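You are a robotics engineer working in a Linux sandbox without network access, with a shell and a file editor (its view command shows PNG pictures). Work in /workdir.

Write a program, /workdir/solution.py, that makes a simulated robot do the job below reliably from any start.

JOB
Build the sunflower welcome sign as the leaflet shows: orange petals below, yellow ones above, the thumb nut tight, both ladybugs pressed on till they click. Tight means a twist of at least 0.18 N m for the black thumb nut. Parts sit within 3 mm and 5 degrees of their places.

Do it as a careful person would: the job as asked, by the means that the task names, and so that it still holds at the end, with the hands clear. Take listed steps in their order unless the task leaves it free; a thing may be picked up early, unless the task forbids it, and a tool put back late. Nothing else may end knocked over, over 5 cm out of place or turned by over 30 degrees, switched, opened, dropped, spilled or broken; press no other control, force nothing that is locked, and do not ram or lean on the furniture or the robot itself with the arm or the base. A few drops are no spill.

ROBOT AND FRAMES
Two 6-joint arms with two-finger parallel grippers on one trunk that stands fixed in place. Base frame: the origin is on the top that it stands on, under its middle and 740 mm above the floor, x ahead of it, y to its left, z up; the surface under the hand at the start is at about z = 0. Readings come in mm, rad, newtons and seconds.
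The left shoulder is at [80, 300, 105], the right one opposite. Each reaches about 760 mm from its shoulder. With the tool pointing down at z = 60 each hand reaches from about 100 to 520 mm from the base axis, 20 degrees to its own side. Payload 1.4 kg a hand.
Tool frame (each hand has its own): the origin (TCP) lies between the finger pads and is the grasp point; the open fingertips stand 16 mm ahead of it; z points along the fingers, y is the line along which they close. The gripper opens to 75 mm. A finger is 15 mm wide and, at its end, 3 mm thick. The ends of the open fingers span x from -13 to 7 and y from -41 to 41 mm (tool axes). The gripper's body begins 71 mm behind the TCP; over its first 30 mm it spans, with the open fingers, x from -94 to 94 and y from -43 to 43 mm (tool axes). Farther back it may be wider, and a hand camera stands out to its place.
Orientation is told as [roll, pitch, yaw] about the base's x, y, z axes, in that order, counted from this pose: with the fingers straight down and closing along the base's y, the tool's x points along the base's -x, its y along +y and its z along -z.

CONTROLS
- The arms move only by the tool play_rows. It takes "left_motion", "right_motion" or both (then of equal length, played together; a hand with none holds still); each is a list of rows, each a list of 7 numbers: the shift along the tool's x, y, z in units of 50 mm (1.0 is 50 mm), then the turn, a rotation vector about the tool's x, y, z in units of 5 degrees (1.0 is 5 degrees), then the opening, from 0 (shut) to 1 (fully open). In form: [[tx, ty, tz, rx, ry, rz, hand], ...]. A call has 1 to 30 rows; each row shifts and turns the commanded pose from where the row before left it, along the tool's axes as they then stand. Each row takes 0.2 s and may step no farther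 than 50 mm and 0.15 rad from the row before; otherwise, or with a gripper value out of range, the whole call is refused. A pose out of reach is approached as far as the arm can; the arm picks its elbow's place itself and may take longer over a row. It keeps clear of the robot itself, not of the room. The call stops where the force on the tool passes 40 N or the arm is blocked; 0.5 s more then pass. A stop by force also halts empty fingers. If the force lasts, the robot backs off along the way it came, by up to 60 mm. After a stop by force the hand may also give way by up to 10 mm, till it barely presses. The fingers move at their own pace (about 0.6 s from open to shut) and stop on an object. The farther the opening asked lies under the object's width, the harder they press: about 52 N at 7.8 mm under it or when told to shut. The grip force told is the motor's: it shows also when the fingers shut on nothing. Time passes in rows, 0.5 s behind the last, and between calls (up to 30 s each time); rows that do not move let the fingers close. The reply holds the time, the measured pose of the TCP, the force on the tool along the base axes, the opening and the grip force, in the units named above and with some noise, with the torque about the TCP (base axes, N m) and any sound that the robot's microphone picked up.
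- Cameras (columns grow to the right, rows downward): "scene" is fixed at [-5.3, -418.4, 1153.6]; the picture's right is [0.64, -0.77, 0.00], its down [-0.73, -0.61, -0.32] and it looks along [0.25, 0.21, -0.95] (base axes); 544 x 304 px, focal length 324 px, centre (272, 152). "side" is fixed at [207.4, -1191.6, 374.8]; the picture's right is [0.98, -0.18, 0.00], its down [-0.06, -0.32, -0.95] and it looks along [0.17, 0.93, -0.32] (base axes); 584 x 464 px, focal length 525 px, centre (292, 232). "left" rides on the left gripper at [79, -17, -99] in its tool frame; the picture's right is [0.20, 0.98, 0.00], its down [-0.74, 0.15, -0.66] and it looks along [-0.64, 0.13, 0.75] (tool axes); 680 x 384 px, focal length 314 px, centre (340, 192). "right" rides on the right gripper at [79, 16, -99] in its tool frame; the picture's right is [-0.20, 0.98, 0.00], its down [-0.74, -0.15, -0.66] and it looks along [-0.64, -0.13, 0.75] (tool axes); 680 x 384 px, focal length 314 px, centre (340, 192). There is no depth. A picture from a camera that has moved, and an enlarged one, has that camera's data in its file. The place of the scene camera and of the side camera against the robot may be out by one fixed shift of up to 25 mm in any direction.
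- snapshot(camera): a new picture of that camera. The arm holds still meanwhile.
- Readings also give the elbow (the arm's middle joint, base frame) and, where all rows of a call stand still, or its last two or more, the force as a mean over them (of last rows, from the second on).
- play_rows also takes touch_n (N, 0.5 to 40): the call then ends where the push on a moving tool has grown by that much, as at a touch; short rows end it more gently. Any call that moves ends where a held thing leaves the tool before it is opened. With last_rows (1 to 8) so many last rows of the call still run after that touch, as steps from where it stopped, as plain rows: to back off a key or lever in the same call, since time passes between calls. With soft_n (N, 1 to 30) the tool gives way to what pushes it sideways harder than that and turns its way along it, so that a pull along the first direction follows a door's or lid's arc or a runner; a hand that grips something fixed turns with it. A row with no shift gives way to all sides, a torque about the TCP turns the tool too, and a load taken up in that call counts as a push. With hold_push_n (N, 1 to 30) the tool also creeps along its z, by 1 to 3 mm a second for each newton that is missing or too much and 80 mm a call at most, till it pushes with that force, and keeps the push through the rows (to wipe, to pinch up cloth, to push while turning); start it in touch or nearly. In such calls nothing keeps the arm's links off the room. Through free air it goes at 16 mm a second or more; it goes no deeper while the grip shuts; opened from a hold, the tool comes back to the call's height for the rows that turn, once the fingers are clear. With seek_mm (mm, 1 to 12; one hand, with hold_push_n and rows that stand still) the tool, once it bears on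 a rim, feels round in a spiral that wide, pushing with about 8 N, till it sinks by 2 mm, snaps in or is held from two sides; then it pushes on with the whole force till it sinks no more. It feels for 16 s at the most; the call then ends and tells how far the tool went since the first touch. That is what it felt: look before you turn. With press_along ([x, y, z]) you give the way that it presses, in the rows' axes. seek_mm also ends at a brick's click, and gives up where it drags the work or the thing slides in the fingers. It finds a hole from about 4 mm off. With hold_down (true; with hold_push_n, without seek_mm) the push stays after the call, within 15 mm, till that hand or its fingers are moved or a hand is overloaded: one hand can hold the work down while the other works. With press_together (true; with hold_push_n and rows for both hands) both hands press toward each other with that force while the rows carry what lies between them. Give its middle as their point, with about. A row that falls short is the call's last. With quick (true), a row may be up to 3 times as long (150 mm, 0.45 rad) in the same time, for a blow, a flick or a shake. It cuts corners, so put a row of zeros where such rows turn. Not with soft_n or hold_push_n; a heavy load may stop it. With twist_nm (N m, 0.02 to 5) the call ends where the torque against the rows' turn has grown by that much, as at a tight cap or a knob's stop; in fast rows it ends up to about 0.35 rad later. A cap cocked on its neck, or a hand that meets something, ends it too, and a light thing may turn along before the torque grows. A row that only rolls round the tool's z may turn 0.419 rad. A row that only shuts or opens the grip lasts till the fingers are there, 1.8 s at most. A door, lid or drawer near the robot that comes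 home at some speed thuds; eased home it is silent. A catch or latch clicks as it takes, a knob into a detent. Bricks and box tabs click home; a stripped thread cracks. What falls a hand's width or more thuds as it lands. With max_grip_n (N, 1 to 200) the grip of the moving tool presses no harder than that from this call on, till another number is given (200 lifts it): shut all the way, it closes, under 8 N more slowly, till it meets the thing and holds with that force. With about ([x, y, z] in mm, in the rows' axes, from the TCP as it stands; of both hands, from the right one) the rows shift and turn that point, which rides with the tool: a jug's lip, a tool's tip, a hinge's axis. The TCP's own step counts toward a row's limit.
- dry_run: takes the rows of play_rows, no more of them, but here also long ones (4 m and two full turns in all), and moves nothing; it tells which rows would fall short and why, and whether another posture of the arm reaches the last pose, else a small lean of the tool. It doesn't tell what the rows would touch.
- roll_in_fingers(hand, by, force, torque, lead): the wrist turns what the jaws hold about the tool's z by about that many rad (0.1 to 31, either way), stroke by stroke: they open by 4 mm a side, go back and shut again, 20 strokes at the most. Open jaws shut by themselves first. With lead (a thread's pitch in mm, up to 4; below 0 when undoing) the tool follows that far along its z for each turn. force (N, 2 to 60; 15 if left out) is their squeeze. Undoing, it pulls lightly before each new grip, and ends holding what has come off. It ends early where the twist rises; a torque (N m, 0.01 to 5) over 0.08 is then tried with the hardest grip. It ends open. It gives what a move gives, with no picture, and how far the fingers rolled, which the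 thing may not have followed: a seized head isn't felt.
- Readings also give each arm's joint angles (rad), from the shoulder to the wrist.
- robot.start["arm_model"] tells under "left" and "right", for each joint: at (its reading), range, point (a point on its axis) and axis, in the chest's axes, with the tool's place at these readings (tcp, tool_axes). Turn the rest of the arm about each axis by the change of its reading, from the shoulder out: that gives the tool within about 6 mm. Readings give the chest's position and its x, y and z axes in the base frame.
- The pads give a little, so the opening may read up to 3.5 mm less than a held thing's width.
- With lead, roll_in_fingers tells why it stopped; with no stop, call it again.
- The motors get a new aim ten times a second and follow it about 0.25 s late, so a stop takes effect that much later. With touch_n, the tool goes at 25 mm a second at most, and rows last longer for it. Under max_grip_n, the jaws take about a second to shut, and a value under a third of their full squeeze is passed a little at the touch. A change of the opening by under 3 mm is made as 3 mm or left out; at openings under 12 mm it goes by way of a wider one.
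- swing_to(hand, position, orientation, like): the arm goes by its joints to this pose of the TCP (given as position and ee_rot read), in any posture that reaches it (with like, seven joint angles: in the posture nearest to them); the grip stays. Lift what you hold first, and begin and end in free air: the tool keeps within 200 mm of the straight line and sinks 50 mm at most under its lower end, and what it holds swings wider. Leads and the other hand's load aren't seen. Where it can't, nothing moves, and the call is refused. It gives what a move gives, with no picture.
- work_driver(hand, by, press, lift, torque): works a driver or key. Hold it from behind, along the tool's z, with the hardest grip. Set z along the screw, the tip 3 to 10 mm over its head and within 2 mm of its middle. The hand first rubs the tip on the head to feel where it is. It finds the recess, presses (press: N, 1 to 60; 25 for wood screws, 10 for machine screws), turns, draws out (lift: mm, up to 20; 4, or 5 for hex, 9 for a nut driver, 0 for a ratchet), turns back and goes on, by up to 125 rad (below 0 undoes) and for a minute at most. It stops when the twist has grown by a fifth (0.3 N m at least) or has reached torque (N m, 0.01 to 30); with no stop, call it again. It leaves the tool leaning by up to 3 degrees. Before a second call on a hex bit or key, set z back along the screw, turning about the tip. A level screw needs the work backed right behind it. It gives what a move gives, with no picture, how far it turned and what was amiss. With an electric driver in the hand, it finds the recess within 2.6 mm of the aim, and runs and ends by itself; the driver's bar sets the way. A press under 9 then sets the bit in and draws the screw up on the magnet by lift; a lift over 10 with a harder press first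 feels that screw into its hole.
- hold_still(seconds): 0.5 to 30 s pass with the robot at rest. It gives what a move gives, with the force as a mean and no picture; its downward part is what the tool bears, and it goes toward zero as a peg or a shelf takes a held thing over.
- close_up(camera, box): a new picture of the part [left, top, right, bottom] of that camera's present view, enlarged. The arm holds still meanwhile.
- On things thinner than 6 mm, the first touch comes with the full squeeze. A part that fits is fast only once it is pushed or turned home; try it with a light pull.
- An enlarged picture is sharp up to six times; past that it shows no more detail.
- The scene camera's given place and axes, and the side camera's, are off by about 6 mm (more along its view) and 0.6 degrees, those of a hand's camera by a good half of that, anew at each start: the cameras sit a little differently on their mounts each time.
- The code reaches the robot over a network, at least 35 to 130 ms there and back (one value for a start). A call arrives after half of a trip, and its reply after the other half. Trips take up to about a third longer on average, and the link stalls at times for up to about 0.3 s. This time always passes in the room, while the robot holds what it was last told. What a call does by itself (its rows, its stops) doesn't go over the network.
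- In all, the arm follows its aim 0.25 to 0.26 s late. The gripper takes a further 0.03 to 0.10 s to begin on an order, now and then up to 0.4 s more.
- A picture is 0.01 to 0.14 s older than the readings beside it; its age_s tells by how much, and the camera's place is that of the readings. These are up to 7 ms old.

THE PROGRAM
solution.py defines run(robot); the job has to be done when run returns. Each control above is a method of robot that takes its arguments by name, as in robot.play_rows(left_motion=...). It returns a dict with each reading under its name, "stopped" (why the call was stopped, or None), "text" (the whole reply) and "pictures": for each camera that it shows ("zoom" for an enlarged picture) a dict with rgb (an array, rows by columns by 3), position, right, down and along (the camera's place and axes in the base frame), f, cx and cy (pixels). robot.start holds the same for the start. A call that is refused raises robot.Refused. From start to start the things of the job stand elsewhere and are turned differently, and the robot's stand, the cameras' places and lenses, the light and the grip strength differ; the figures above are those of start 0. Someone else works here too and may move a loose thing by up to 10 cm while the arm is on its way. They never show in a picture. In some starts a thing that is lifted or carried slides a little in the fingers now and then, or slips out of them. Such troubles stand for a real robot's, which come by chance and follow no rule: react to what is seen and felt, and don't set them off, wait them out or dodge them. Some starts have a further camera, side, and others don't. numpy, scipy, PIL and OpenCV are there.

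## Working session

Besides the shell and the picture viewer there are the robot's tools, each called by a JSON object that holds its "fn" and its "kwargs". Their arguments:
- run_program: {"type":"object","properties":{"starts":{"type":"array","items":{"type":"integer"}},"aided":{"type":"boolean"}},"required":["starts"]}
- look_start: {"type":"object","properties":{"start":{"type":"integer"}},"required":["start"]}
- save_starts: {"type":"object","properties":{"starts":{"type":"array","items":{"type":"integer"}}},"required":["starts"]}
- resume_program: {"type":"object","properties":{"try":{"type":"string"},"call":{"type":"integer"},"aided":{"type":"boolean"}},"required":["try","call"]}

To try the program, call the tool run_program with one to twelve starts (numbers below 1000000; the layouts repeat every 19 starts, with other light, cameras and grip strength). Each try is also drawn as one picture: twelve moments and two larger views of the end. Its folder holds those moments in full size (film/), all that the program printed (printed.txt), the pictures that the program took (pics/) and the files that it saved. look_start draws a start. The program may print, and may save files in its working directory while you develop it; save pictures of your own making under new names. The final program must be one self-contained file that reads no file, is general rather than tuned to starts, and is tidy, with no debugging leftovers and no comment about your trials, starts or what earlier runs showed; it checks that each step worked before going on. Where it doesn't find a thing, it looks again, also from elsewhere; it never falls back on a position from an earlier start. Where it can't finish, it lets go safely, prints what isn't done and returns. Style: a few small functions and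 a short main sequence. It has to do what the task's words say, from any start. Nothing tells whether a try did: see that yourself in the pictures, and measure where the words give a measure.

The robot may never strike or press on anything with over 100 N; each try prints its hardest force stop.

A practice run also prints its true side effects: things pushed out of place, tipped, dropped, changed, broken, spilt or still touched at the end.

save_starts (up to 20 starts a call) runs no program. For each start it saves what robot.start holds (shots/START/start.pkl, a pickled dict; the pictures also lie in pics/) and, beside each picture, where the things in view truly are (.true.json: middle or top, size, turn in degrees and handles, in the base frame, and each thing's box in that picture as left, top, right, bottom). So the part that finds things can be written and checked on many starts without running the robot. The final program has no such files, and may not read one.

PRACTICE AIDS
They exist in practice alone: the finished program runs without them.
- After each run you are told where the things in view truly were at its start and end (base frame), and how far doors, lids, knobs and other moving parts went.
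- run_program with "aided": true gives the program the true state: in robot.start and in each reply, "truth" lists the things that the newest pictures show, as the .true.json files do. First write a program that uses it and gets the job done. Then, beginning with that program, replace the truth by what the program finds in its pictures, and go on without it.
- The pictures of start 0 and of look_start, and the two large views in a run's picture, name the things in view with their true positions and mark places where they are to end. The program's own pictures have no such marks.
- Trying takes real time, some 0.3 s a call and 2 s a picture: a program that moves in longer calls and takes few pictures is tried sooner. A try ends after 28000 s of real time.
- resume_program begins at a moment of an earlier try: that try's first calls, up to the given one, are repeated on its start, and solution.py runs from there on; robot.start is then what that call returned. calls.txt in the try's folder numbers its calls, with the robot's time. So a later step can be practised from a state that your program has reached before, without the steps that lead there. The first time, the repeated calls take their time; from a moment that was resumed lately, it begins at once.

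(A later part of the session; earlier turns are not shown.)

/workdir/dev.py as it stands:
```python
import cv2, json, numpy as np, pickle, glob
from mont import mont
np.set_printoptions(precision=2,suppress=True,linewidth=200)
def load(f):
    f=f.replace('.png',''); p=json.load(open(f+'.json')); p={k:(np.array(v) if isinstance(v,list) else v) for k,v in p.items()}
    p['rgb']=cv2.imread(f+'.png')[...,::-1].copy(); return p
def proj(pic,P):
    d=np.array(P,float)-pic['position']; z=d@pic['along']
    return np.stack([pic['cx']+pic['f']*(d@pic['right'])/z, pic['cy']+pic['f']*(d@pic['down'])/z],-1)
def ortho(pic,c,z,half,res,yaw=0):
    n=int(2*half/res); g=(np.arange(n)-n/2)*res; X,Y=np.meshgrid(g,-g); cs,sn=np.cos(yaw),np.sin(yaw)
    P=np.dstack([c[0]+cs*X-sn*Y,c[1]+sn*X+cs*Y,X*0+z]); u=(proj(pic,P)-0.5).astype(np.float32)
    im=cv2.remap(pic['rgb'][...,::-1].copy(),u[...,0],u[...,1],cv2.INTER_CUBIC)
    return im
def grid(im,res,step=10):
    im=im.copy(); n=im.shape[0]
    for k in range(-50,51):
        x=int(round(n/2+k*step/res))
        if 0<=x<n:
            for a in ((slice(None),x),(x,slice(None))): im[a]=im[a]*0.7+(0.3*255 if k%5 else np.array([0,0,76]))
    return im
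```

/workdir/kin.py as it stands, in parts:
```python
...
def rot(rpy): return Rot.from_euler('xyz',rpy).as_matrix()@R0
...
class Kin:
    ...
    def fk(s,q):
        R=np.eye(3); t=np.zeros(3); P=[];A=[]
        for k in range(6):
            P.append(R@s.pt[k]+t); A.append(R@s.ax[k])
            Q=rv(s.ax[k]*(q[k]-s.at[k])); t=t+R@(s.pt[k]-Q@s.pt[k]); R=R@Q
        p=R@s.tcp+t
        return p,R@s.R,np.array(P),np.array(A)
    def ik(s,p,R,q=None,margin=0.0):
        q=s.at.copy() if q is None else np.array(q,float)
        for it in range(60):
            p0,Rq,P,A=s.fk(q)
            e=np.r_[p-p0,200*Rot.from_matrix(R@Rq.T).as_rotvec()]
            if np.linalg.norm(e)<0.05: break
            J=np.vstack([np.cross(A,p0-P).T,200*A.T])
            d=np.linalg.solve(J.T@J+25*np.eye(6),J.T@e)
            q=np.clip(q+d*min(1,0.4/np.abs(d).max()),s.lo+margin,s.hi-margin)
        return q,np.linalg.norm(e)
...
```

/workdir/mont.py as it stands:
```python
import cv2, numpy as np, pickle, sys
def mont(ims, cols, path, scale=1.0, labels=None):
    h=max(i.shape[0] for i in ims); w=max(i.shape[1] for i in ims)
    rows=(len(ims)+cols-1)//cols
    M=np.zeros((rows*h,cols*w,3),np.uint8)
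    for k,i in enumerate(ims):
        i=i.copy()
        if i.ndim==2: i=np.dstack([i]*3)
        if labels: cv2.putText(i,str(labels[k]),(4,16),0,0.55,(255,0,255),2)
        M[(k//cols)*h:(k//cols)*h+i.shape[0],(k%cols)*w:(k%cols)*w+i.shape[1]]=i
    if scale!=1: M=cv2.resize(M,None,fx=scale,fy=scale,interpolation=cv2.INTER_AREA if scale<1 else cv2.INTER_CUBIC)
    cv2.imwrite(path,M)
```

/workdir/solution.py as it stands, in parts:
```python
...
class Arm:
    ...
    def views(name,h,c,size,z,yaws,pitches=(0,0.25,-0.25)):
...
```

View /workdir/tmp/a.png

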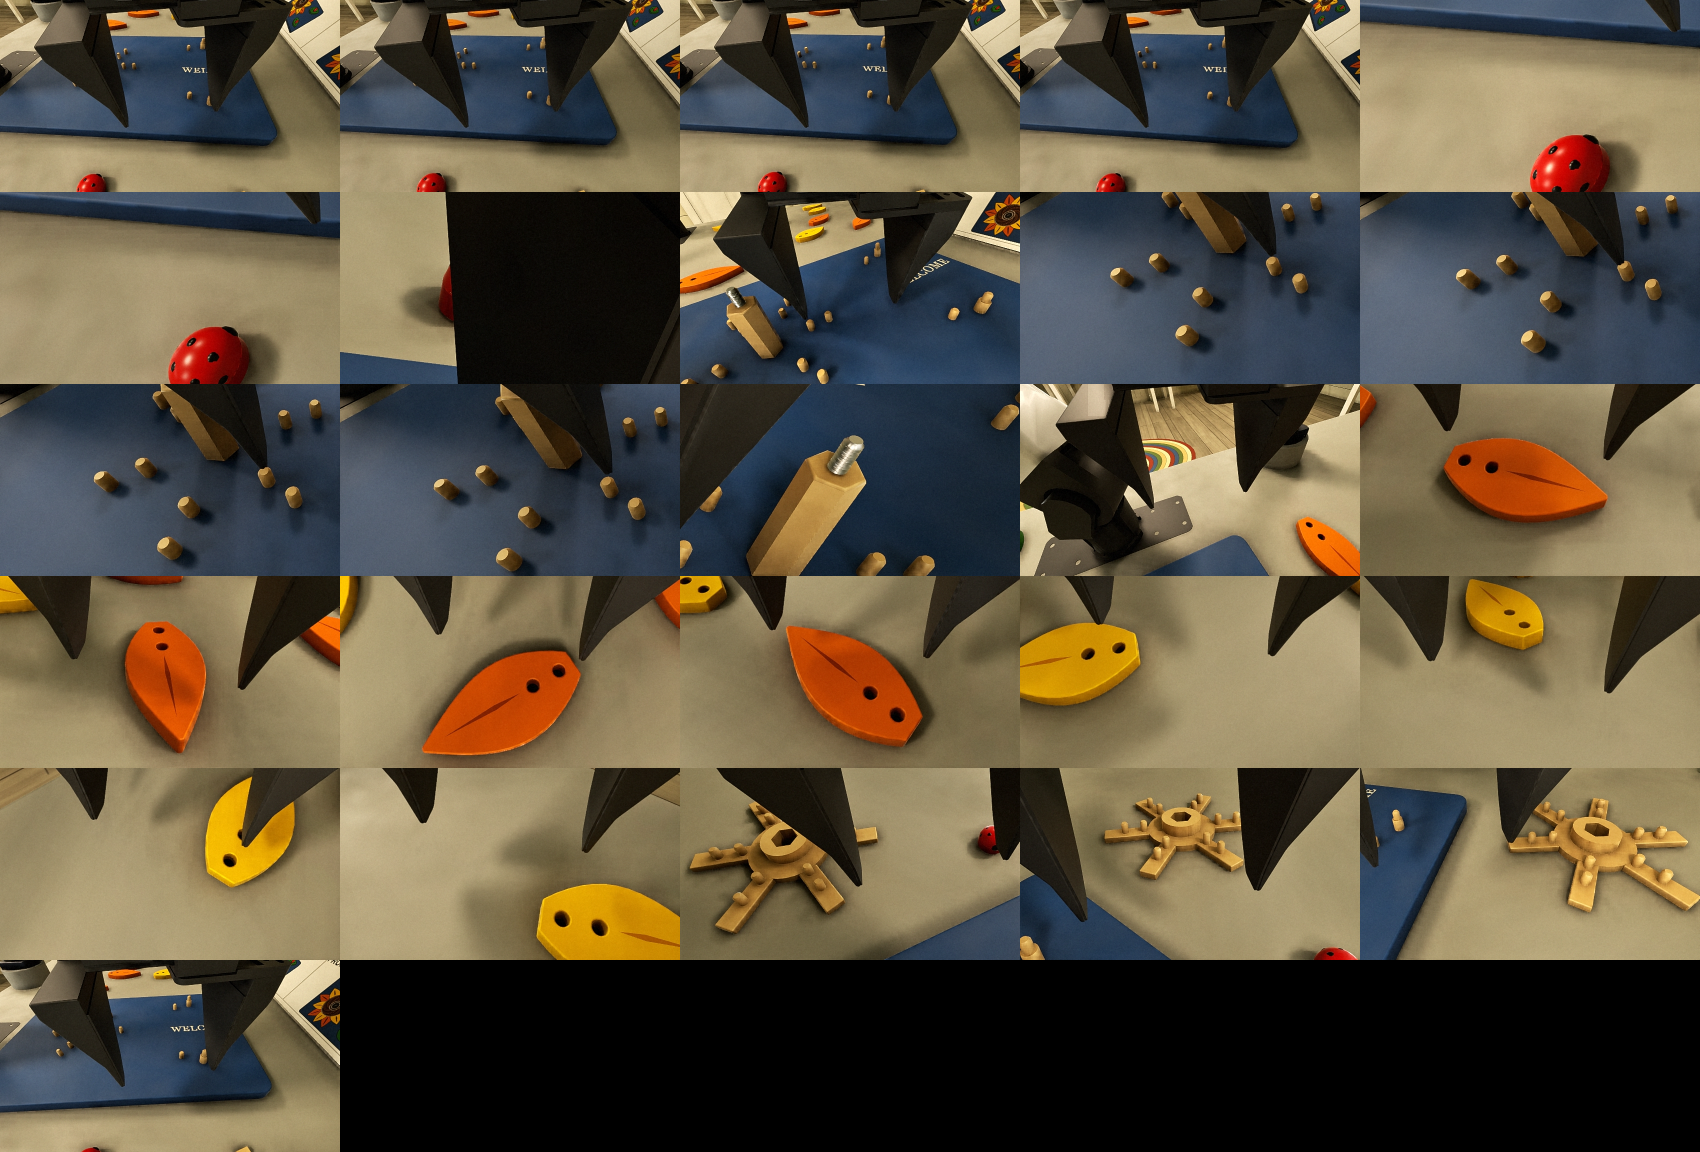

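View /workdir/tmp/b.png

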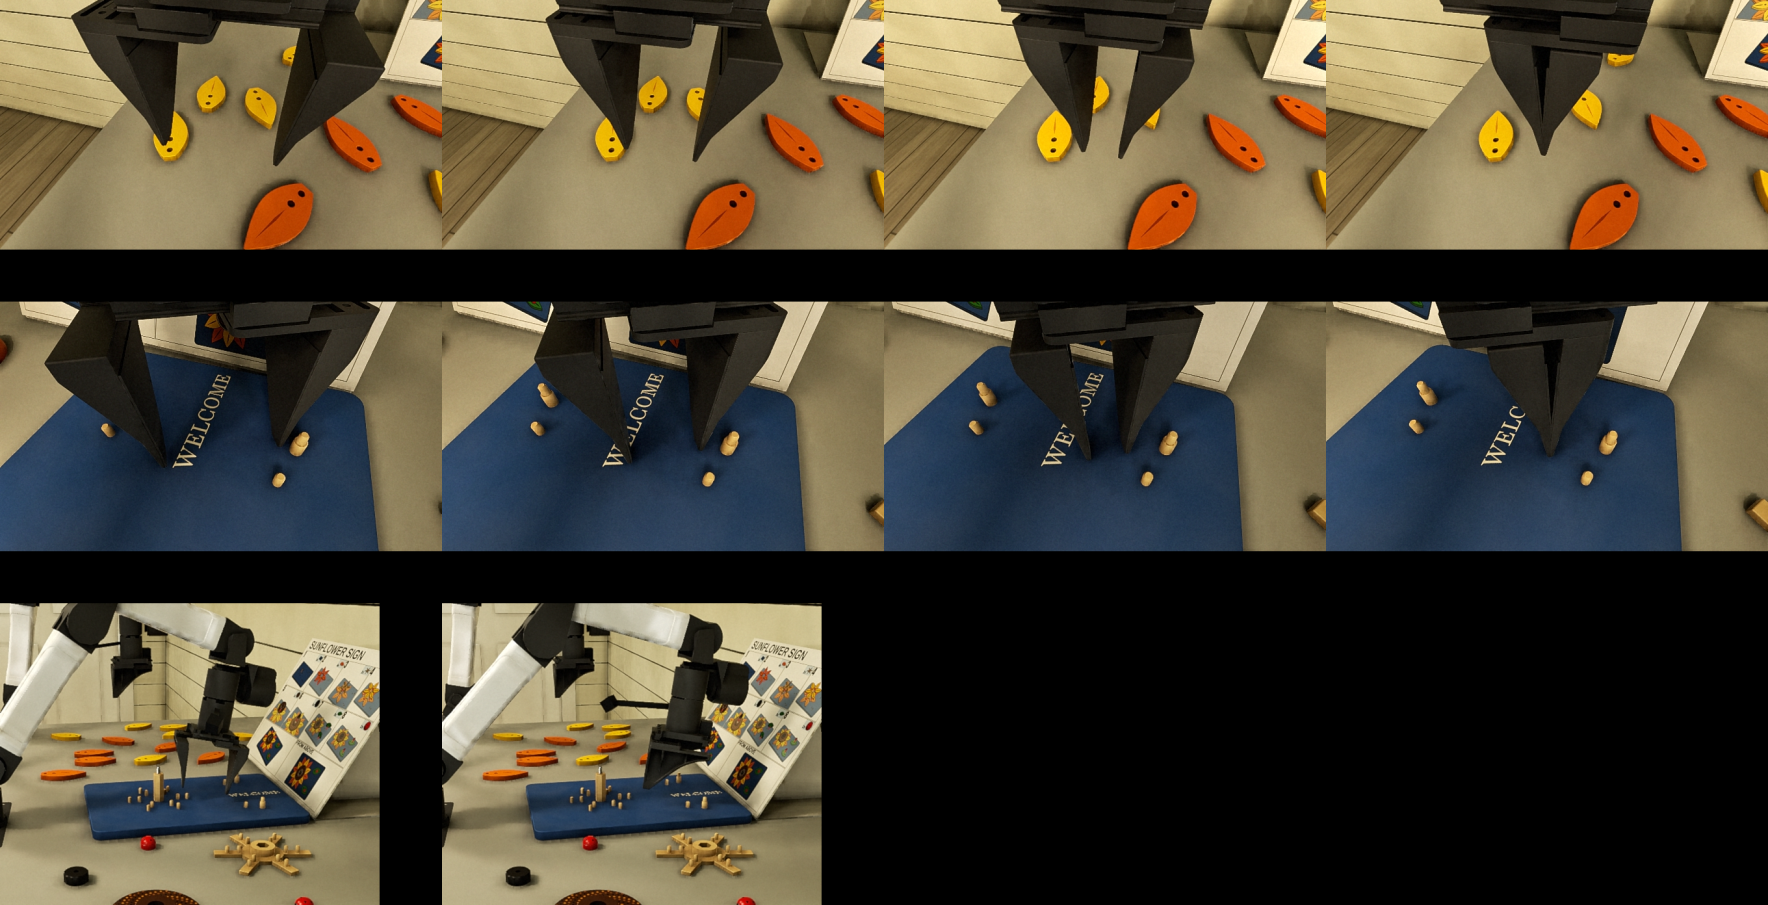

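```bash
cd /workdir; python3 -c "
from dev import *
V=pickle.load(open('runs/008_start0/views.pkl','rb'))
for n in ('star','disc','nut','bug','leaf','post'):
  for p in V[n][:7 if n=='star' else 3]:
    r=p['r']; print(n,r['time'],r['right_position'],r['right_ee_rot'],r['right_joint angles'][-1],r['stopped'],r['right_force'])
print(V['disc'][0]['r']['text'])
f=lambda p:p['rgb'][::-1,::-1,::-1]
F=sorted(glob.glob('runs/008_start0/film/*.png'))
mont([cv2.imread(f) for f in F[:9]],3,'tmp/a.png',0.8,labels=[f[-10:] for f in F])
"
```

```text
star 8.6 [383.8, -403.2, 78.1] [-0.019, 0.017, -1.772] 1.33 None [2.7, -1.1, 0.8]
star 11.3 [381.9, -377.6, 73.1] [-0.005, -0.22, -1.209] 0.948 None [2.5, -0.6, 0.8]
star 13.8 [375.0, -383.8, 72.7] [-0.012, -0.234, -0.6] 0.333 None [3.4, -0.1, 0.4]
star 16.4 [397.8, -396.4, 82.9] [-0.007, -0.005, -0.014] -0.232 None [-2.5, -0.2, -1.0]
star 19.1 [373.8, -401.7, 72.3] [0.016, -0.227, 0.595] -0.89 None [2.0, -0.6, 1.0]
star 21.6 [378.8, -406.4, 77.3] [-0.002, -0.24, 1.201] -1.511 None [-2.1, 1.5, -1.3]
star 24.2 [383.1, -379.4, 76.9] [0.011, -0.03, 1.786] -1.915 None [2.7, 0.0, 0.0]
disc 27.7 [381.5, -385.3, 76.6] [-0.003, -0.021, 1.887] -2.039 None [1.9, 0.8, 1.4]
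disc 29.3 [381.9, -385.1, 76.5] [-0.005, -0.021, 1.888] -2.039 None [0.7, -0.6, 0.6]
disc 30.9 [381.8, -384.3, 76.3] [-0.004, -0.019, 1.89] -2.039 None [0.6, -1.1, 0.7]
nut 40.9 [382.0, -380.6, 64.0] [-0.004, 0.002, 1.916] -2.042 None [0.4, -0.6, 1.6]
nut 42.5 [381.4, -379.1, 61.9] [0.001, 0.009, 1.925] -2.042 None [-0.3, -0.4, 0.1]
nut 44.1 [381.4, -378.9, 61.8] [0.003, 0.007, 1.925] -2.042 None [0.4, -1.0, 1.0]
bug 55.0 [340.5, -239.5, 62.6] [-0.004, -0.012, -1.135] 1.21 None [0.1, 0.0, 0.2]
bug 58.6 [364.0, -244.0, 50.5] [-0.028, 0.253, 0.037] 0.122 None [-4.0, -1.7, -0.2]
bug 62.3 [327.7, -273.0, 45.3] [0.016, -0.201, 1.252] -1.117 None [2.9, 1.0, 0.5]
leaf 69.8 [325.7, -231.9, 62.5] [0.011, -0.014, 2.396] -2.005 None [0.5, 0.2, 0.2]
leaf 71.5 [322.6, -232.5, 57.7] [0.017, -0.017, 2.428] -2.037 None [1.7, 0.5, 0.6]
leaf 73.0 [322.5, -232.4, 57.6] [0.017, -0.017, 2.428] -2.037 None [2.2, 0.8, 0.1]
post 88.5 [98.1, -199.8, 124.0] [-0.017, 0.014, 0.831] 0.283 None [-0.5, 0.6, 0.5]
post 92.1 [84.8, -175.3, 109.3] [0.012, 0.264, 1.993] -0.368 None [0.2, -2.4, -0.4]
post 95.7 [124.0, -187.9, 115.7] [0.054, -0.138, 2.996] -1.782 None [-0.4, 1.2, 1.3]
time: 27.7
left_position: [397.5, 293.6, 113.1]
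left_ee_rot: [-0.014, 0.011, 0.007]
left_force: [0.0, 0.0, 0.3]
left_mean force: [-0.05, -0.06, -0.05]
left_ft_torque: [0.01, 0.01, 0.05]
left_width: 74.9
left_grasp_force: 0.1
left_joint angles: [0.01, 0.438, 0.0, 1.339, 1.375, 1.557, 0.017]
left_elbow: [192.0, 299.1, 344.3]
right_position: [381.5, -385.3, 76.6]
right_ee_rot: [-0.003, -0.021, 1.887]
right_force: [1.9, 0.8, 1.4]
right_mean force: [1.66, -0.12, 0.89]
right_ft_torque: [0.04, 0.03, -0.08]
right_width: 74.9
right_grasp_force: 0.1
right_joint angles: [-0.152, 0.169, 0.0, 1.831, 1.147, 1.55, -2.039]
right_elbow: [124.0, -310.0, 365.0]
right joints allow a turn about the tool's z of: [4.189, 0.0]
chest position: [-0.1, -0.1, 105.0]
chest axes: [[1.0, 0.0, 0.0], [0.0, 1.0, 0.0], [0.0, 0.0, 1.0]]
```

View /workdir/tmp/a.png

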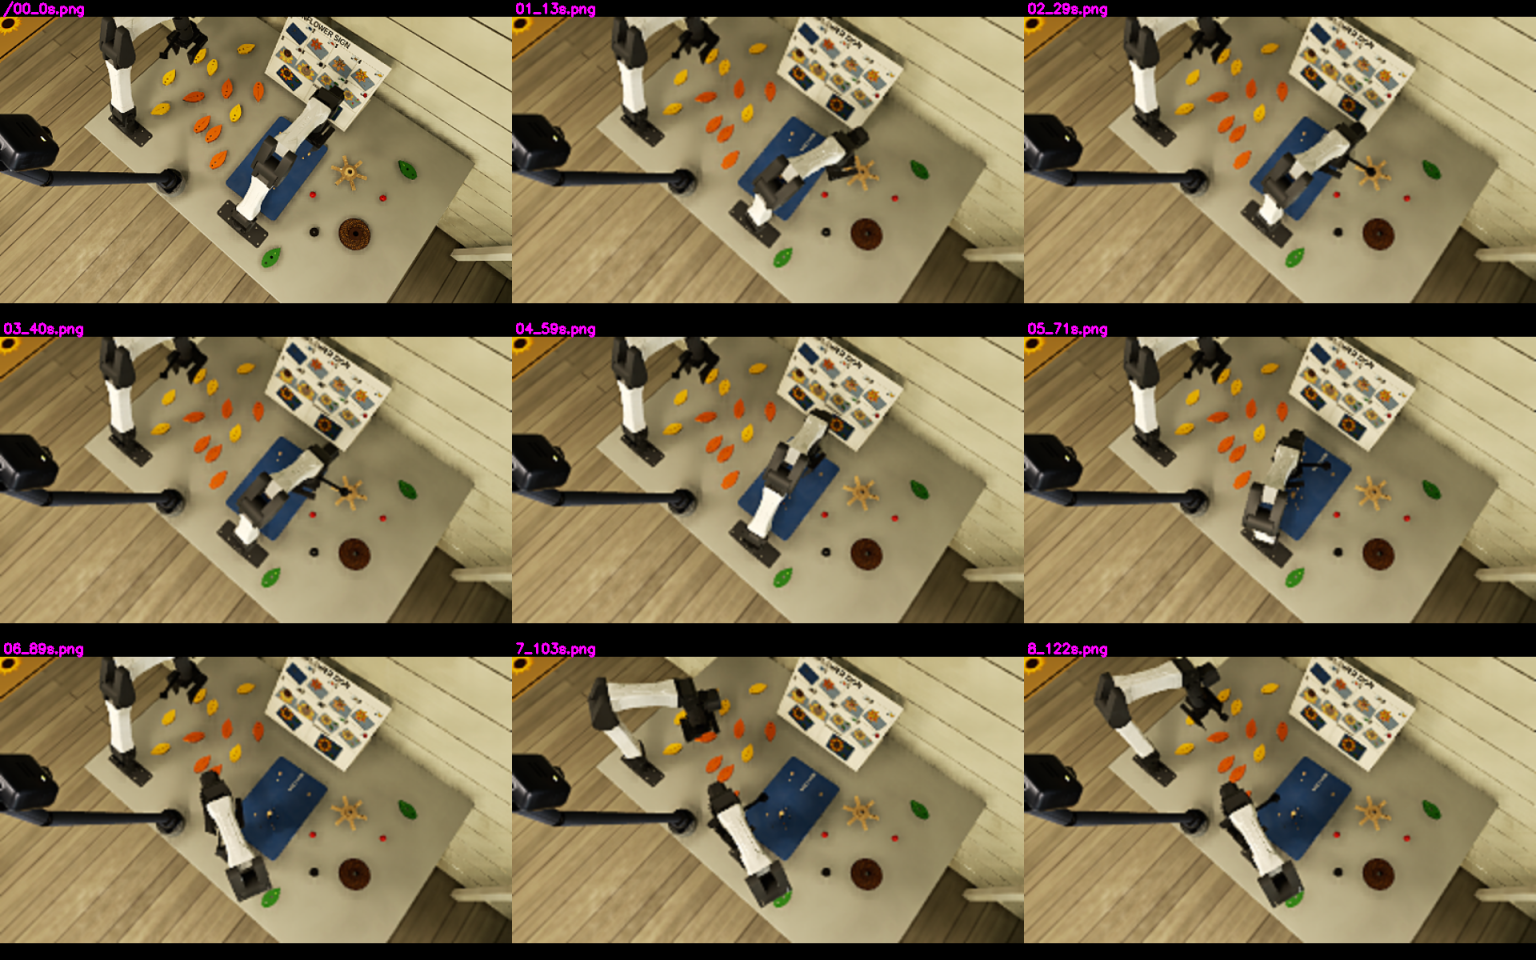

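```bash
cd /workdir; (sed -n '1,/^if __name__/p' kin.py | head -n -1; cat <<'E'
class Arm(Kin):
    def __init__(s,robot,h):
        super().__init__(robot.start['arm_model'][h],np.array(robot.start['chest position']))
        s.r=robot; s.h=h; s.read(robot.start); s.cmd=s.q.copy(); s.w=1
    def read(s,r):
        s.last=r; s.p=np.array(r[s.h+'_position']); s.Rm=rot(r[s.h+'_ee_rot'])
        s.q=s.ik(s.p,s.Rm,np.array(r[s.h+'_joint angles'])[s.i],-0.1)[0]
    def play(s,qs,**kw):
        rows=[]; p0,Ra=s.fk(s.cmd)[:2]
        for q in qs:
            p,R=s.fk(q)[:2]; rows.append([float(x) for x in[*(Ra.T@(p-p0)/50),*(np.degrees(Rot.from_matrix(Ra.T@R).as_rotvec())/5),s.w]]); p0,Ra=p,R
        for i in range(0,len(rows),30): s.read(s.r.play_rows(**{s.h+'_motion':rows[i:i+30]},**kw))
        s.cmd=np.array(qs[-1]); return s.last
    def line(s,q0,q1,step=0.09):
        n=int(np.ceil(max(np.abs(q1-q0).max()/step,np.abs((q1-q0)[1:4].sum())/step,abs((q1-q0)[0])+abs((q1-q0)[5]) and (abs((q1-q0)[0])+abs((q1-q0)[5]))/step*0.8,1)))
        return [q0+(q1-q0)*(k+1)/n for k in range(n)]
    def solve(s,p,R):
        q0=s.at.copy(); q0[0]=s.ax[0][2]*np.arctan2(p[1]-s.pt[0][1],p[0]-s.pt[0][0]); return s.ik(np.array(p,float),R,q0,0.04)
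    def go(s,p,R,still=1):
        q,e=s.solve(p,R); assert e<1,(p,e); return s.play(s.line(s.cmd,q)+[q]*still)
def proj(pic,P):
    d=np.array(P,float)-pic['position']; z=d@pic['along']
    return np.array([pic['cx']+pic['f']*(d@pic['right'])/z, pic['cy']+pic['f']*(d@pic['down'])/z]),z
def zoom_at(robot,h,pic,P,size):
    u,z=proj(pic,P); hw=np.clip(pic['f']*size/z*680/384/2,57,339); hh=hw*384/680
    u=np.clip(u,[hw,hh],[680-hw,384-hh])
    return robot.close_up(camera=h,box=[int(u[0]-hw),int(u[1]-hh),int(u[0]+hw),int(u[1]+hh)])
E
) > base2.py; sed -i 's/if np.linalg.norm(e)<0.05: break/if np.linalg.norm(e)<0.01: break/' base2.py; cat base2.py > solution.py; cat >> solution.py <<'E'
def run(robot):
    np.set_printoptions(precision=1,suppress=True,linewidth=200)
    a=Arm(robot,'right'); rng=np.random.default_rng(0)
    a.go([300,-300,130],rot([0,0,0]))
    D=np.array([0.011,0.021,-0.021,0.02,0.02,0.019])
    def dith(q,amps,rep): return [q+D*x*(-1)**k for k,x in enumerate(amps) for _ in range(rep)]+[q]
    S={'none':lambda q:[q,q],
       'fast2':lambda q:dith(q,np.linspace(2,0.6,12),1),
       'fast3':lambda q:dith(q,np.linspace(2.8,0.8,12),1),
       'fastlong':lambda q:dith(q,np.linspace(2.2,0.8,24),1),
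       'slow':lambda q:dith(q,np.linspace(1.7,0.8,8),2),
       'slowlong':lambda q:dith(q,np.linspace(1.6,0.8,14),2),
       'oneside':lambda q:[q+2*D,q+2*D,q+D,q,q-D*.5,q-D,q-D,q-D]}
    q0=a.solve([300,-300,125],rot([0,0,0.4]))[0]
    for n,f in S.items():
        E=[];P=[]
        for i in range(10):
            q=q0+rng.normal(size=6)*0.008; path=f(q)
            a.play(a.line(a.cmd,path[0])+path[1:]); E.append(a.q-q); P.append(a.p-a.fk(q)[0])
        print(n,'mean',1000*np.mean(E,0),'std',1000*np.std(E,0),'pos',np.std(P,0).round(2).tolist())
E
```

```text
(no output)
```

{"fn": "run_program", "kwargs": {"starts": [0,5]}}

```text
start 0: the program crashed; ended at 44 s after 22 calls; force stops 0; side effects: none; picture: runs/009_start0/film.png
truly, at the start (base frame, mm): blue sign board middle [312.0, -262.0, 39.0], turned 2.0 degrees; orange petal middle [258.0, 19.0, 6.0], turned 0.0 degrees; orange petal middle [258.0, 82.0, 6.0], turned 1.0 degrees; orange petal middle [323.0, 195.0, 6.0], turned 144.0 degrees; orange petal middle [188.0, -70.0, 6.0], turned -1.0 degrees; orange petal middle [516.0, 3.0, 6.0], turned -141.0 degrees; orange petal middle [445.0, 115.0, 6.0], turned 34.0 degrees; star plate middle [469.0, -490.0, 8.0], turned -100.0 degrees; yellow petal middle [329.0, 340.0, 6.0], turned 11.0 degrees; yellow petal middle [194.0, 260.0, 6.0], turned 157.0 degrees; yellow petal middle [382.0, 10.0, 6.0], turned 23.0 degrees; yellow petal middle [479.0, 233.0, 6.0], turned -154.0 degrees; yellow petal middle [493.0, 315.0, 6.0], turned 6.0 degrees; yellow petal middle [651.0, 183.0, 6.0], turned -28.0 degrees; brown seed disc middle [290.0, -636.0, 11.0], turned -89.0 degrees; green wooden leaf middle [37.0, -456.0, 6.0], turned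 -6.0 degrees
truly, at the end (base frame, mm): blue sign board middle [312.0, -262.0, 39.0], turned 2.0 degrees; orange petal middle [258.0, 19.0, 6.0], turned 0.0 degrees; orange petal middle [258.0, 82.0, 6.0], turned 1.0 degrees; orange petal middle [323.0, 195.0, 6.0], turned 144.0 degrees; orange petal middle [188.0, -70.0, 6.0], turned -1.0 degrees; orange petal middle [516.0, 3.0, 6.0], turned -141.0 degrees; orange petal middle [445.0, 115.0, 6.0], turned 34.0 degrees; star plate middle [469.0, -490.0, 8.0], turned -100.0 degrees; yellow petal middle [329.0, 340.0, 6.0], turned 11.0 degrees; yellow petal middle [194.0, 260.0, 6.0], turned 157.0 degrees; yellow petal middle [382.0, 10.0, 6.0], turned 23.0 degrees; yellow petal middle [479.0, 233.0, 6.0], turned -154.0 degrees; yellow petal middle [493.0, 315.0, 6.0], turned 6.0 degrees; yellow petal middle [651.0, 183.0, 6.0], turned -28.0 degrees; brown seed disc middle [290.0, -636.0, 11.0], turned -89.0 degrees; green wooden leaf middle [37.0, -456.0, 6.0], turned -6.0 degrees
none mean [ -5.2  11.8 -10.1   3.9  -7.9   4.5] std [6.5 5.7 4.  7.3 5.1 5.5] pos [2.07, 1.57, 1.02]
fast2 mean [ 0.6  4.5 -0.1 -0.2  3.1  2.9] std [2.5 2.9 1.9 1.1 2.8 2.5] pos [0.55, 0.4, 0.5]
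Traceback (most recent call last):
  File "solution.py", line 74, in run
    a.play(a.line(a.cmd,path[0])+path[1:]); E.append(a.q-q); P.append(a.p-a.fk(q)[0])
    ~~~~~~^^^^^^^^^^^^^^^^^^^^^^^^^^^^^^^^
  File "solution.py", line 40, in play
    for i in range(0,len(rows),30): s.read(s.r.play_rows(**{s.h+'_motion':rows[i:i+30]},**kw))
                                           ~~~~~~~~~~~~~^^^^^^^^^^^^^^^^^^^^^^^^^^^^^^^^^^^^^
Refused: row 2 steps farther than a row can; nothing moved

start 5: the program crashed; ended at 46 s after 22 calls; force stops 0; side effects: none; picture: runs/009_start5/film.png
truly, at the start (base frame, mm): blue sign board middle [298.0, -323.0, 39.0], turned -87.0 degrees; orange petal middle [115.0, 32.0, 6.0], turned -137.0 degrees; orange petal middle [285.0, -11.0, 6.0], turned 4.0 degrees; orange petal middle [431.0, -90.0, 6.0], turned -12.0 degrees; orange petal middle [605.0, 34.0, 6.0], turned 119.0 degrees; orange petal middle [520.0, -246.0, 6.0], turned -137.0 degrees; orange petal middle [473.0, -7.0, 6.0], turned -12.0 degrees; star plate middle [409.0, -596.0, 8.0], turned -89.0 degrees; yellow petal middle [418.0, 267.0, 6.0], turned 177.0 degrees; yellow petal middle [264.0, 121.0, 6.0], turned -169.0 degrees; yellow petal middle [378.0, 63.0, 6.0], turned 0.0 degrees; yellow petal middle [135.0, 202.0, 6.0], turned 100.0 degrees; yellow petal middle [501.0, 152.0, 6.0], turned 58.0 degrees; yellow petal middle [399.0, 169.0, 6.0], turned -173.0 degrees; brown seed disc middle [172.0, -594.0, 11.0], turned -78.0 degrees; green wooden leaf middle [415.0, -793.0, 6.0], turned 179.0 degrees
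truly, at the end (base frame, mm): blue sign board middle [298.0, -323.0, 39.0], turned -87.0 degrees; orange petal middle [115.0, 32.0, 6.0], turned -137.0 degrees; orange petal middle [285.0, -11.0, 6.0], turned 4.0 degrees; orange petal middle [431.0, -90.0, 6.0], turned -12.0 degrees; orange petal middle [605.0, 34.0, 6.0], turned 119.0 degrees; orange petal middle [520.0, -246.0, 6.0], turned -137.0 degrees; orange petal middle [473.0, -7.0, 6.0], turned -12.0 degrees; star plate middle [409.0, -596.0, 8.0], turned -89.0 degrees; yellow petal middle [418.0, 267.0, 6.0], turned 177.0 degrees; yellow petal middle [264.0, 121.0, 6.0], turned -169.0 degrees; yellow petal middle [378.0, 63.0, 6.0], turned 0.0 degrees; yellow petal middle [135.0, 202.0, 6.0], turned 100.0 degrees; yellow petal middle [501.0, 152.0, 6.0], turned 58.0 degrees; yellow petal middle [399.0, 169.0, 6.0], turned -173.0 degrees; brown seed disc middle [172.0, -594.0, 11.0], turned -78.0 degrees; green wooden leaf middle [415.0, -793.0, 6.0], turned 179.0 degrees
none mean [-3.5 11.5 -6.6  6.6 -4.3  5.4] std [5.3 4.4 4.4 7.1 5.  7.6] pos [2.44, 1.11, 1.36]
fast2 mean [ 2.1  6.5 -1.9  2.3  1.7  2.1] std [1.1 3.2 2.1 1.8 0.9 2.4] pos [0.9, 0.21, 0.51]
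Traceback (most recent call last):
  File "solution.py", line 74, in run
    a.play(a.line(a.cmd,path[0])+path[1:]); E.append(a.q-q); P.append(a.p-a.fk(q)[0])
    ~~~~~~^^^^^^^^^^^^^^^^^^^^^^^^^^^^^^^^
  File "solution.py", line 40, in play
    for i in range(0,len(rows),30): s.read(s.r.play_rows(**{s.h+'_motion':rows[i:i+30]},**kw))
                                           ~~~~~~~~~~~~~^^^^^^^^^^^^^^^^^^^^^^^^^^^^^^^^^^^^^
Refused: row 2 steps farther than a row can; nothing moved
```

```bash
cd /workdir; cat base2.py > solution.py; cat >> solution.py <<'E'
def run(robot):
    np.set_printoptions(precision=1,suppress=True,linewidth=200)
    a=Arm(robot,'right'); rng=np.random.default_rng(0)
    a.go([300,-300,130],rot([0,0,0]))
    D=np.array([0.011,0.021,-0.021,0.02,0.02,-0.019])
    def dith(q,amps,rep): return [q+D*x*(-1)**k for k,x in enumerate(amps) for _ in range(rep)]+[q]
    S={'f2-.6x12':lambda q:dith(q,np.linspace(2,0.6,12),1),
       'f2-1x8':lambda q:dith(q,np.linspace(2,1,8),1),
       'f1.6x10':lambda q:dith(q,[1.6]*9+[0.8],1),
       'f2.4-.8x20':lambda q:dith(q,np.linspace(2.4,0.8,20),1),
       'f1.7-.6x20':lambda q:dith(q,np.linspace(1.7,0.6,20),1),
       's1.4-.6x10':lambda q:dith(q,np.linspace(1.4,0.6,10),2)}
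    q0=a.solve([300,-300,125],rot([0,0,0.4]))[0]
    for n,f in S.items():
        E=[];P=[]
        for i in range(10):
            q=q0+rng.normal(size=6)*0.005; path=f(q)
            a.play(path,quick=True); E.append(a.q-q); P.append(a.p-a.fk(q)[0])
        print(n,'mean',1000*np.mean(E,0),'std',1000*np.std(E,0),'pos',np.std(P,0).round(2).tolist())
    c=np.mean(E,0); d=np.abs(D); H=[]
    for i in range(10):
        q=q0+rng.normal(size=6)*0.005; gain=np.full(6,0.7); h=[]
        for it in range(6):
            e=q-a.q; before=a.q.copy(); act=np.abs(e)>0.001
            cmd=np.where(act,q+np.sign(e)*d*gain,a.q)-c
            a.play([cmd,cmd]); e2=q-a.q
            gain=np.where(np.sign(e2)==np.sign(e),gain+0.1*act,np.maximum(0.5,gain-0.15))
            h.append(np.linalg.norm((a.p-a.fk(q)[0])[:2]))
            if i<1: print(1000*e,1000*(cmd+c-before),1000*(a.q-before))
        H.append(h)
    print('nudge',np.sqrt(np.mean(np.square(H),0)).round(2).tolist())
E
```

```text
(no output)
```

{"fn": "run_program", "kwargs": {"starts": [5]}}

```text
start 5: the program crashed; ended at 2 s after 2 calls; force stops 0; side effects: none; picture: runs/010_start5/film.png
truly, at the start (base frame, mm): blue sign board middle [298.0, -323.0, 39.0], turned -87.0 degrees; orange petal middle [115.0, 32.0, 6.0], turned -137.0 degrees; orange petal middle [285.0, -11.0, 6.0], turned 4.0 degrees; orange petal middle [431.0, -90.0, 6.0], turned -12.0 degrees; orange petal middle [605.0, 34.0, 6.0], turned 119.0 degrees; orange petal middle [520.0, -246.0, 6.0], turned -137.0 degrees; orange petal middle [473.0, -7.0, 6.0], turned -12.0 degrees; star plate middle [409.0, -596.0, 8.0], turned -89.0 degrees; yellow petal middle [418.0, 267.0, 6.0], turned 177.0 degrees; yellow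 petal middle [264.0, 121.0, 6.0], turned -169.0 degrees; yellow petal middle [378.0, 63.0, 6.0], turned 0.0 degrees; yellow petal middle [135.0, 202.0, 6.0], turned 100.0 degrees; yellow petal middle [501.0, 152.0, 6.0], turned 58.0 degrees; yellow petal middle [399.0, 169.0, 6.0], turned -173.0 degrees; brown seed disc middle [172.0, -594.0, 11.0], turned -78.0 degrees; green wooden leaf middle [415.0, -793.0, 6.0], turned 179.0 degrees
truly, at the end (base frame, mm): blue sign board middle [298.0, -323.0, 39.0], turned -87.0 degrees; orange petal middle [115.0, 32.0, 6.0], turned -137.0 degrees; orange petal middle [285.0, -11.0, 6.0], turned 4.0 degrees; orange petal middle [431.0, -90.0, 6.0], turned -12.0 degrees; orange petal middle [605.0, 34.0, 6.0], turned 119.0 degrees; orange petal middle [520.0, -246.0, 6.0], turned -137.0 degrees; orange petal middle [473.0, -7.0, 6.0], turned -12.0 degrees; star plate middle [409.0, -596.0, 8.0], turned -89.0 degrees; yellow petal middle [418.0, 267.0, 6.0], turned 177.0 degrees; yellow petal middle [264.0, 121.0, 6.0], turned -169.0 degrees; yellow petal middle [378.0, 63.0, 6.0], turned 0.0 degrees; yellow petal middle [135.0, 202.0, 6.0], turned 100.0 degrees; yellow petal middle [501.0, 152.0, 6.0], turned 58.0 degrees; yellow petal middle [399.0, 169.0, 6.0], turned -173.0 degrees; brown seed disc middle [172.0, -594.0, 11.0], turned -78.0 degrees; green wooden leaf middle [415.0, -793.0, 6.0], turned 179.0 degrees
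Traceback (most recent call last):
  File "solution.py", line 73, in run
    a.play(path,quick=True); E.append(a.q-q); P.append(a.p-a.fk(q)[0])
    ~~~~~~^^^^^^^^^^^^^^^^^
  File "solution.py", line 40, in play
    for i in range(0,len(rows),30): s.read(s.r.play_rows(**{s.h+'_motion':rows[i:i+30]},**kw))
                                           ~~~~~~~~~~~~~^^^^^^^^^^^^^^^^^^^^^^^^^^^^^^^^^^^^^
Refused: row 1 steps farther than a row can; nothing moved
```

```bash
cd /workdir; sed -i 's/a.go(\[300,-300,130\],rot(\[0,0,0\]))/a.go([300,-300,125],rot([0,0,0.4]))/' solution.py
```

```text
(no output)
```

{"fn": "run_program", "kwargs": {"starts": [5]}}

```text
start 5: the program ran to its end; ended at 294 s after 121 calls; force stops 0; side effects: none; picture: runs/011_start5/film.png
truly, at the start (base frame, mm): blue sign board middle [298.0, -323.0, 39.0], turned -87.0 degrees; orange petal middle [115.0, 32.0, 6.0], turned -137.0 degrees; orange petal middle [285.0, -11.0, 6.0], turned 4.0 degrees; orange petal middle [431.0, -90.0, 6.0], turned -12.0 degrees; orange petal middle [605.0, 34.0, 6.0], turned 119.0 degrees; orange petal middle [520.0, -246.0, 6.0], turned -137.0 degrees; orange petal middle [473.0, -7.0, 6.0], turned -12.0 degrees; star plate middle [409.0, -596.0, 8.0], turned -89.0 degrees; yellow petal middle [418.0, 267.0, 6.0], turned 177.0 degrees; yellow petal middle [264.0, 121.0, 6.0], turned -169.0 degrees; yellow petal middle [378.0, 63.0, 6.0], turned 0.0 degrees; yellow petal middle [135.0, 202.0, 6.0], turned 100.0 degrees; yellow petal middle [501.0, 152.0, 6.0], turned 58.0 degrees; yellow petal middle [399.0, 169.0, 6.0], turned -173.0 degrees; brown seed disc middle [172.0, -594.0, 11.0], turned -78.0 degrees; green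 wooden leaf middle [415.0, -793.0, 6.0], turned 179.0 degrees
truly, at the end (base frame, mm): blue sign board middle [298.0, -323.0, 39.0], turned -87.0 degrees; orange petal middle [115.0, 32.0, 6.0], turned -137.0 degrees; orange petal middle [285.0, -11.0, 6.0], turned 4.0 degrees; orange petal middle [431.0, -90.0, 6.0], turned -12.0 degrees; orange petal middle [605.0, 34.0, 6.0], turned 119.0 degrees; orange petal middle [520.0, -246.0, 6.0], turned -137.0 degrees; orange petal middle [473.0, -7.0, 6.0], turned -12.0 degrees; star plate middle [409.0, -596.0, 8.0], turned -89.0 degrees; yellow petal middle [418.0, 267.0, 6.0], turned 177.0 degrees; yellow petal middle [264.0, 121.0, 6.0], turned -169.0 degrees; yellow petal middle [378.0, 63.0, 6.0], turned 0.0 degrees; yellow petal middle [135.0, 202.0, 6.0], turned 100.0 degrees; yellow petal middle [501.0, 152.0, 6.0], turned 58.0 degrees; yellow petal middle [399.0, 169.0, 6.0], turned -173.0 degrees; brown seed disc middle [172.0, -594.0, 11.0], turned -78.0 degrees; green wooden leaf middle [415.0, -793.0, 6.0], turned 179.0 degrees
f2-.6x12 mean [ 0.7  7.5 -2.5  2.8 -0.9 -3.2] std [1.3 2.5 2.  2.2 1.2 1.2] pos [0.63, 0.21, 0.6]
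f2-1x8 mean [ 0.1  9.1 -4.1  4.  -1.4 -5.8] std [1.1 2.3 1.8 1.8 0.9 2. ] pos [0.58, 0.26, 0.53]
f1.6x10 mean [-0.4  6.5 -1.6  5.7 -1.3 -4.6] std [1.6 3.  4.1 1.8 0.7 2.1] pos [1.16, 0.49, 1.19]
f2.4-.8x20 mean [-0.2  6.5 -4.1  5.7 -1.7 -4.1] std [0.9 1.6 1.9 0.8 1.  1.1] pos [0.45, 0.2, 0.33]
f1.7-.6x20 mean [ 0.1  5.  -3.6  6.4 -1.4 -4.4] std [1.4 3.7 2.9 3.1 1.3 1.3] pos [0.89, 0.31, 0.81]
s1.4-.6x10 mean [-1.5  5.  -2.2  4.  -2.5 -1.5] std [1.  1.1 1.6 1.2 0.7 0.9] pos [0.33, 0.19, 0.31]
[-11.5   5.5   9.3  -6.7  -5.7  -8.5] [-19.2  20.2  24.  -20.7 -19.7 -21.8] [-8.4  2.4  8.2 -5.7 -7.8 -3.4]
[-3.1  3.1  1.1 -1.   2.1 -5.1] [-11.9  19.9  17.9   0.   13.1 -20.3] [-1.9  3.7  3.   0.5  6.8 -1.8]
[-1.2 -0.6 -1.9 -1.5 -4.7 -3.2] [-11.1   0.  -15.5 -17.5 -14.7 -20.3] [-2.4 -0.6 -1.1 -2.3 -3.5 -6.4]
[ 1.1 -0.  -0.7  0.9 -1.3  3.1] [  9.4   0.    0.    0.  -13.3  17.4] [ 5.9  0.3 -0.9  2.2 -1.6  5.9]
[-4.8 -0.3  0.2 -1.3  0.4 -2.7] [-11.4   0.    0.  -11.3   0.  -14.1] [-6.6  0.3  0.4 -1.4  1.9 -2.6]
[ 1.9 -0.7 -0.2  0.1 -1.6 -0.1] [  7.4   0.    0.    0.  -11.6   0. ] [ 5.6 -0.4  0.   1.  -1.9  1.6]
nudge [1.0, 0.92, 0.66, 0.83, 0.64, 0.64]
```

```bash
cd /workdir; cat base2.py > solution.py; cat >> solution.py <<'E'
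def run(robot):
    A={h:Arm(robot,h) for h in('left','right')}
    out={}
    def up(a):
        p,R=a.fk(a.cmd)[:2]
        for z in(115,100,90):
            if a.solve([p[0],p[1],z],R)[1]<1: return a.go([p[0],p[1],z],R,0)
    def views(name,h,c,size,z,yaws,pitches=(0,0.25,-0.25)):
        a=A[h]; first=True; out[name]=[]; base=np.arctan2(c[1]-(300 if h=='left' else -300),c[0]-60)
        for i,y in enumerate(yaws):
            for pt in pitches[i%3:]+pitches[:i%3]+(-0.1,):
                R=Rot.from_euler('z',base+y).as_matrix()@rot([0,pt,0]); p=np.array([c[0],c[1],z])-R[:,0]*(pt*100+(size-60)*0.1)
                if a.solve(p,R)[1]<0.5 and (not first or a.solve([p[0],p[1],100],R)[1]<0.5): break
            else: continue
            if first: up(a); a.go([p[0],p[1],max(z,100)],R,0); first=False
            a.go(p,R,3)
            pic={k:v for k,v in robot.start['pictures'][h].items()}
            r=a.last; Rr=rot(r[h+'_ee_rot']); R1=rot(robot.start[h+'_ee_rot']); Q=Rr@R1.T
            pic['position']=r[h+'_position']+Q@(pic['position']-robot.start[h+'_position'])
            for k in('right','down','along'): pic[k]=Q@pic[k]
            z_=zoom_at(robot,h,pic,c,size)['pictures']['zoom']; z_['r']={x:y for x,y in r.items() if x!='pictures'}; out[name].append(z_)
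    Y=np.linspace(-1.7,1.7,6)
    views('post','right',(256,-264,60),70,110,Y[::2])
    views('disc','right',(290,-636,11),135,70,Y)
    views('nut','right',(197,-527,7),50,45,-Y[:5])
    views('bug','right',(302,-438,7),50,45,Y[:5])
    views('leaf','right',(37,-456,6),105,50,-Y)
    views('yellow','left',(194,260,6),100,50,Y)
    for h,p,y in(('left',[150,430,60],1.0),('right',[150,-680,60],-1.35)):
        a=A[h]; up(a); a.go([p[0],p[1],110],rot([0,0,y])); a.go(p,rot([0,0.2,y])); out[h]=[]
        for w in (1,0.6,0.3,0):
            a.w=w; r=a.play([a.cmd]*5); pic=robot.snapshot(camera=h)['pictures'][h]; pic['r']={x:y for x,y in r.items() if x!='pictures'}; out[h].append(pic)
    a.w=1; up(a)
    for i,y in enumerate((-0.15,-1.7,-2.5)):
        r=a.go([250,-640,90],rot([0,0,y]),4); pic=zoom=None
        u,z=proj(robot.start['pictures']['side'],[250,-640,150])
        pic=robot.close_up(camera='side',box=[int(u[0]-150),int(u[1]-120),int(u[0]+150),int(u[1]+120)])['pictures']['zoom']; pic['r']={x:y for x,y in r.items() if x!='pictures'}; out.setdefault('side',[]).append(pic)
    pickle.dump(out,open('views.pkl','wb'))
E
```

```text
(no output)
```

{"fn": "run_program", "kwargs": {"starts": [0]}}

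```text
start 0: the program crashed; ended at 121 s after 88 calls; force stops 0; side effects: none; picture: runs/012_start0/film.png
truly, at the start (base frame, mm): blue sign board middle [312.0, -262.0, 39.0], turned 2.0 degrees; orange petal middle [258.0, 19.0, 6.0], turned 0.0 degrees; orange petal middle [258.0, 82.0, 6.0], turned 1.0 degrees; orange petal middle [323.0, 195.0, 6.0], turned 144.0 degrees; orange petal middle [188.0, -70.0, 6.0], turned -1.0 degrees; orange petal middle [516.0, 3.0, 6.0], turned -141.0 degrees; orange petal middle [445.0, 115.0, 6.0], turned 34.0 degrees; star plate middle [469.0, -490.0, 8.0], turned -100.0 degrees; yellow petal middle [329.0, 340.0, 6.0], turned 11.0 degrees; yellow petal middle [194.0, 260.0, 6.0], turned 157.0 degrees; yellow petal middle [382.0, 10.0, 6.0], turned 23.0 degrees; yellow petal middle [479.0, 233.0, 6.0], turned -154.0 degrees; yellow petal middle [493.0, 315.0, 6.0], turned 6.0 degrees; yellow petal middle [651.0, 183.0, 6.0], turned -28.0 degrees; brown seed disc middle [290.0, -636.0, 11.0], turned -89.0 degrees; green wooden leaf middle [37.0, -456.0, 6.0], turned -6.0 degrees
truly, at the end (base frame, mm): blue sign board middle [312.0, -262.0, 39.0], turned 2.0 degrees; orange petal middle [258.0, 19.0, 6.0], turned 0.0 degrees; orange petal middle [258.0, 82.0, 6.0], turned 1.0 degrees; orange petal middle [323.0, 195.0, 6.0], turned 144.0 degrees; orange petal middle [188.0, -70.0, 6.0], turned -1.0 degrees; orange petal middle [516.0, 3.0, 6.0], turned -141.0 degrees; orange petal middle [445.0, 115.0, 6.0], turned 34.0 degrees; star plate middle [469.0, -490.0, 8.0], turned -100.0 degrees; yellow petal middle [329.0, 340.0, 6.0], turned 11.0 degrees; yellow petal middle [194.0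, 260.0, 6.0], turned 157.0 degrees; yellow petal middle [382.0, 10.0, 6.0], turned 23.0 degrees; yellow petal middle [479.0, 233.0, 6.0], turned -154.0 degrees; yellow petal middle [493.0, 315.0, 6.0], turned 6.0 degrees; yellow petal middle [651.0, 183.0, 6.0], turned -28.0 degrees; brown seed disc middle [290.0, -636.0, 11.0], turned -89.0 degrees; green wooden leaf middle [37.0, -456.0, 6.0], turned -6.0 degrees
Traceback (most recent call last):
  File "solution.py", line 85, in run
    a=A[h]; up(a); a.go([p[0],p[1],110],rot([0,0,y])); a.go(p,rot([0,0.2,y])); out[h]=[]
                                                       ~~~~^^^^^^^^^^^^^^^^^^
  File "solution.py", line 48, in go
    q,e=s.solve(p,R); assert e<1,(p,e); return s.play(s.line(s.cmd,q)+[q]*still)
                             ^^^
AssertionError: ([150, -680, 60], np.float64(42.28649249996694))
```

```bash
cd /workdir; python3 -c "
from dev import *
F=sorted(glob.glob('runs/012_start0/pics/*zoom.png'))
mont([cv2.imread(f)[::-1,::-1] for f in F],6,'tmp/a.png',0.45,labels=[f[-12:-9] for f in F]); print([f[-12:-9] for f in F])
"; python3 - <<'E'
s=open('/workdir/solution.py').read()
i=s.index("    views('post'"); j=s.index("    for h,p,y in")
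s=s[:i]+s[j:]
s=s.replace("rot([0,0.2,y])","rot([0,0.0,y])").replace("[150,430,60],1.0","[250,430,50],0.3").replace("[150,-680,60],-1.35","[140,-680,50],-1.1")
open('/workdir/solution.py','w').write(s)
E
```

```text
['005', '007', '010', '016', '019', '021', '024', '026', '029', '034', '036', '039', '041', '044', '049', '051', '054', '056', '059', '064', '066', '069', '071', '073', '075', '080', '082', '085', '087', '089', '091']
```

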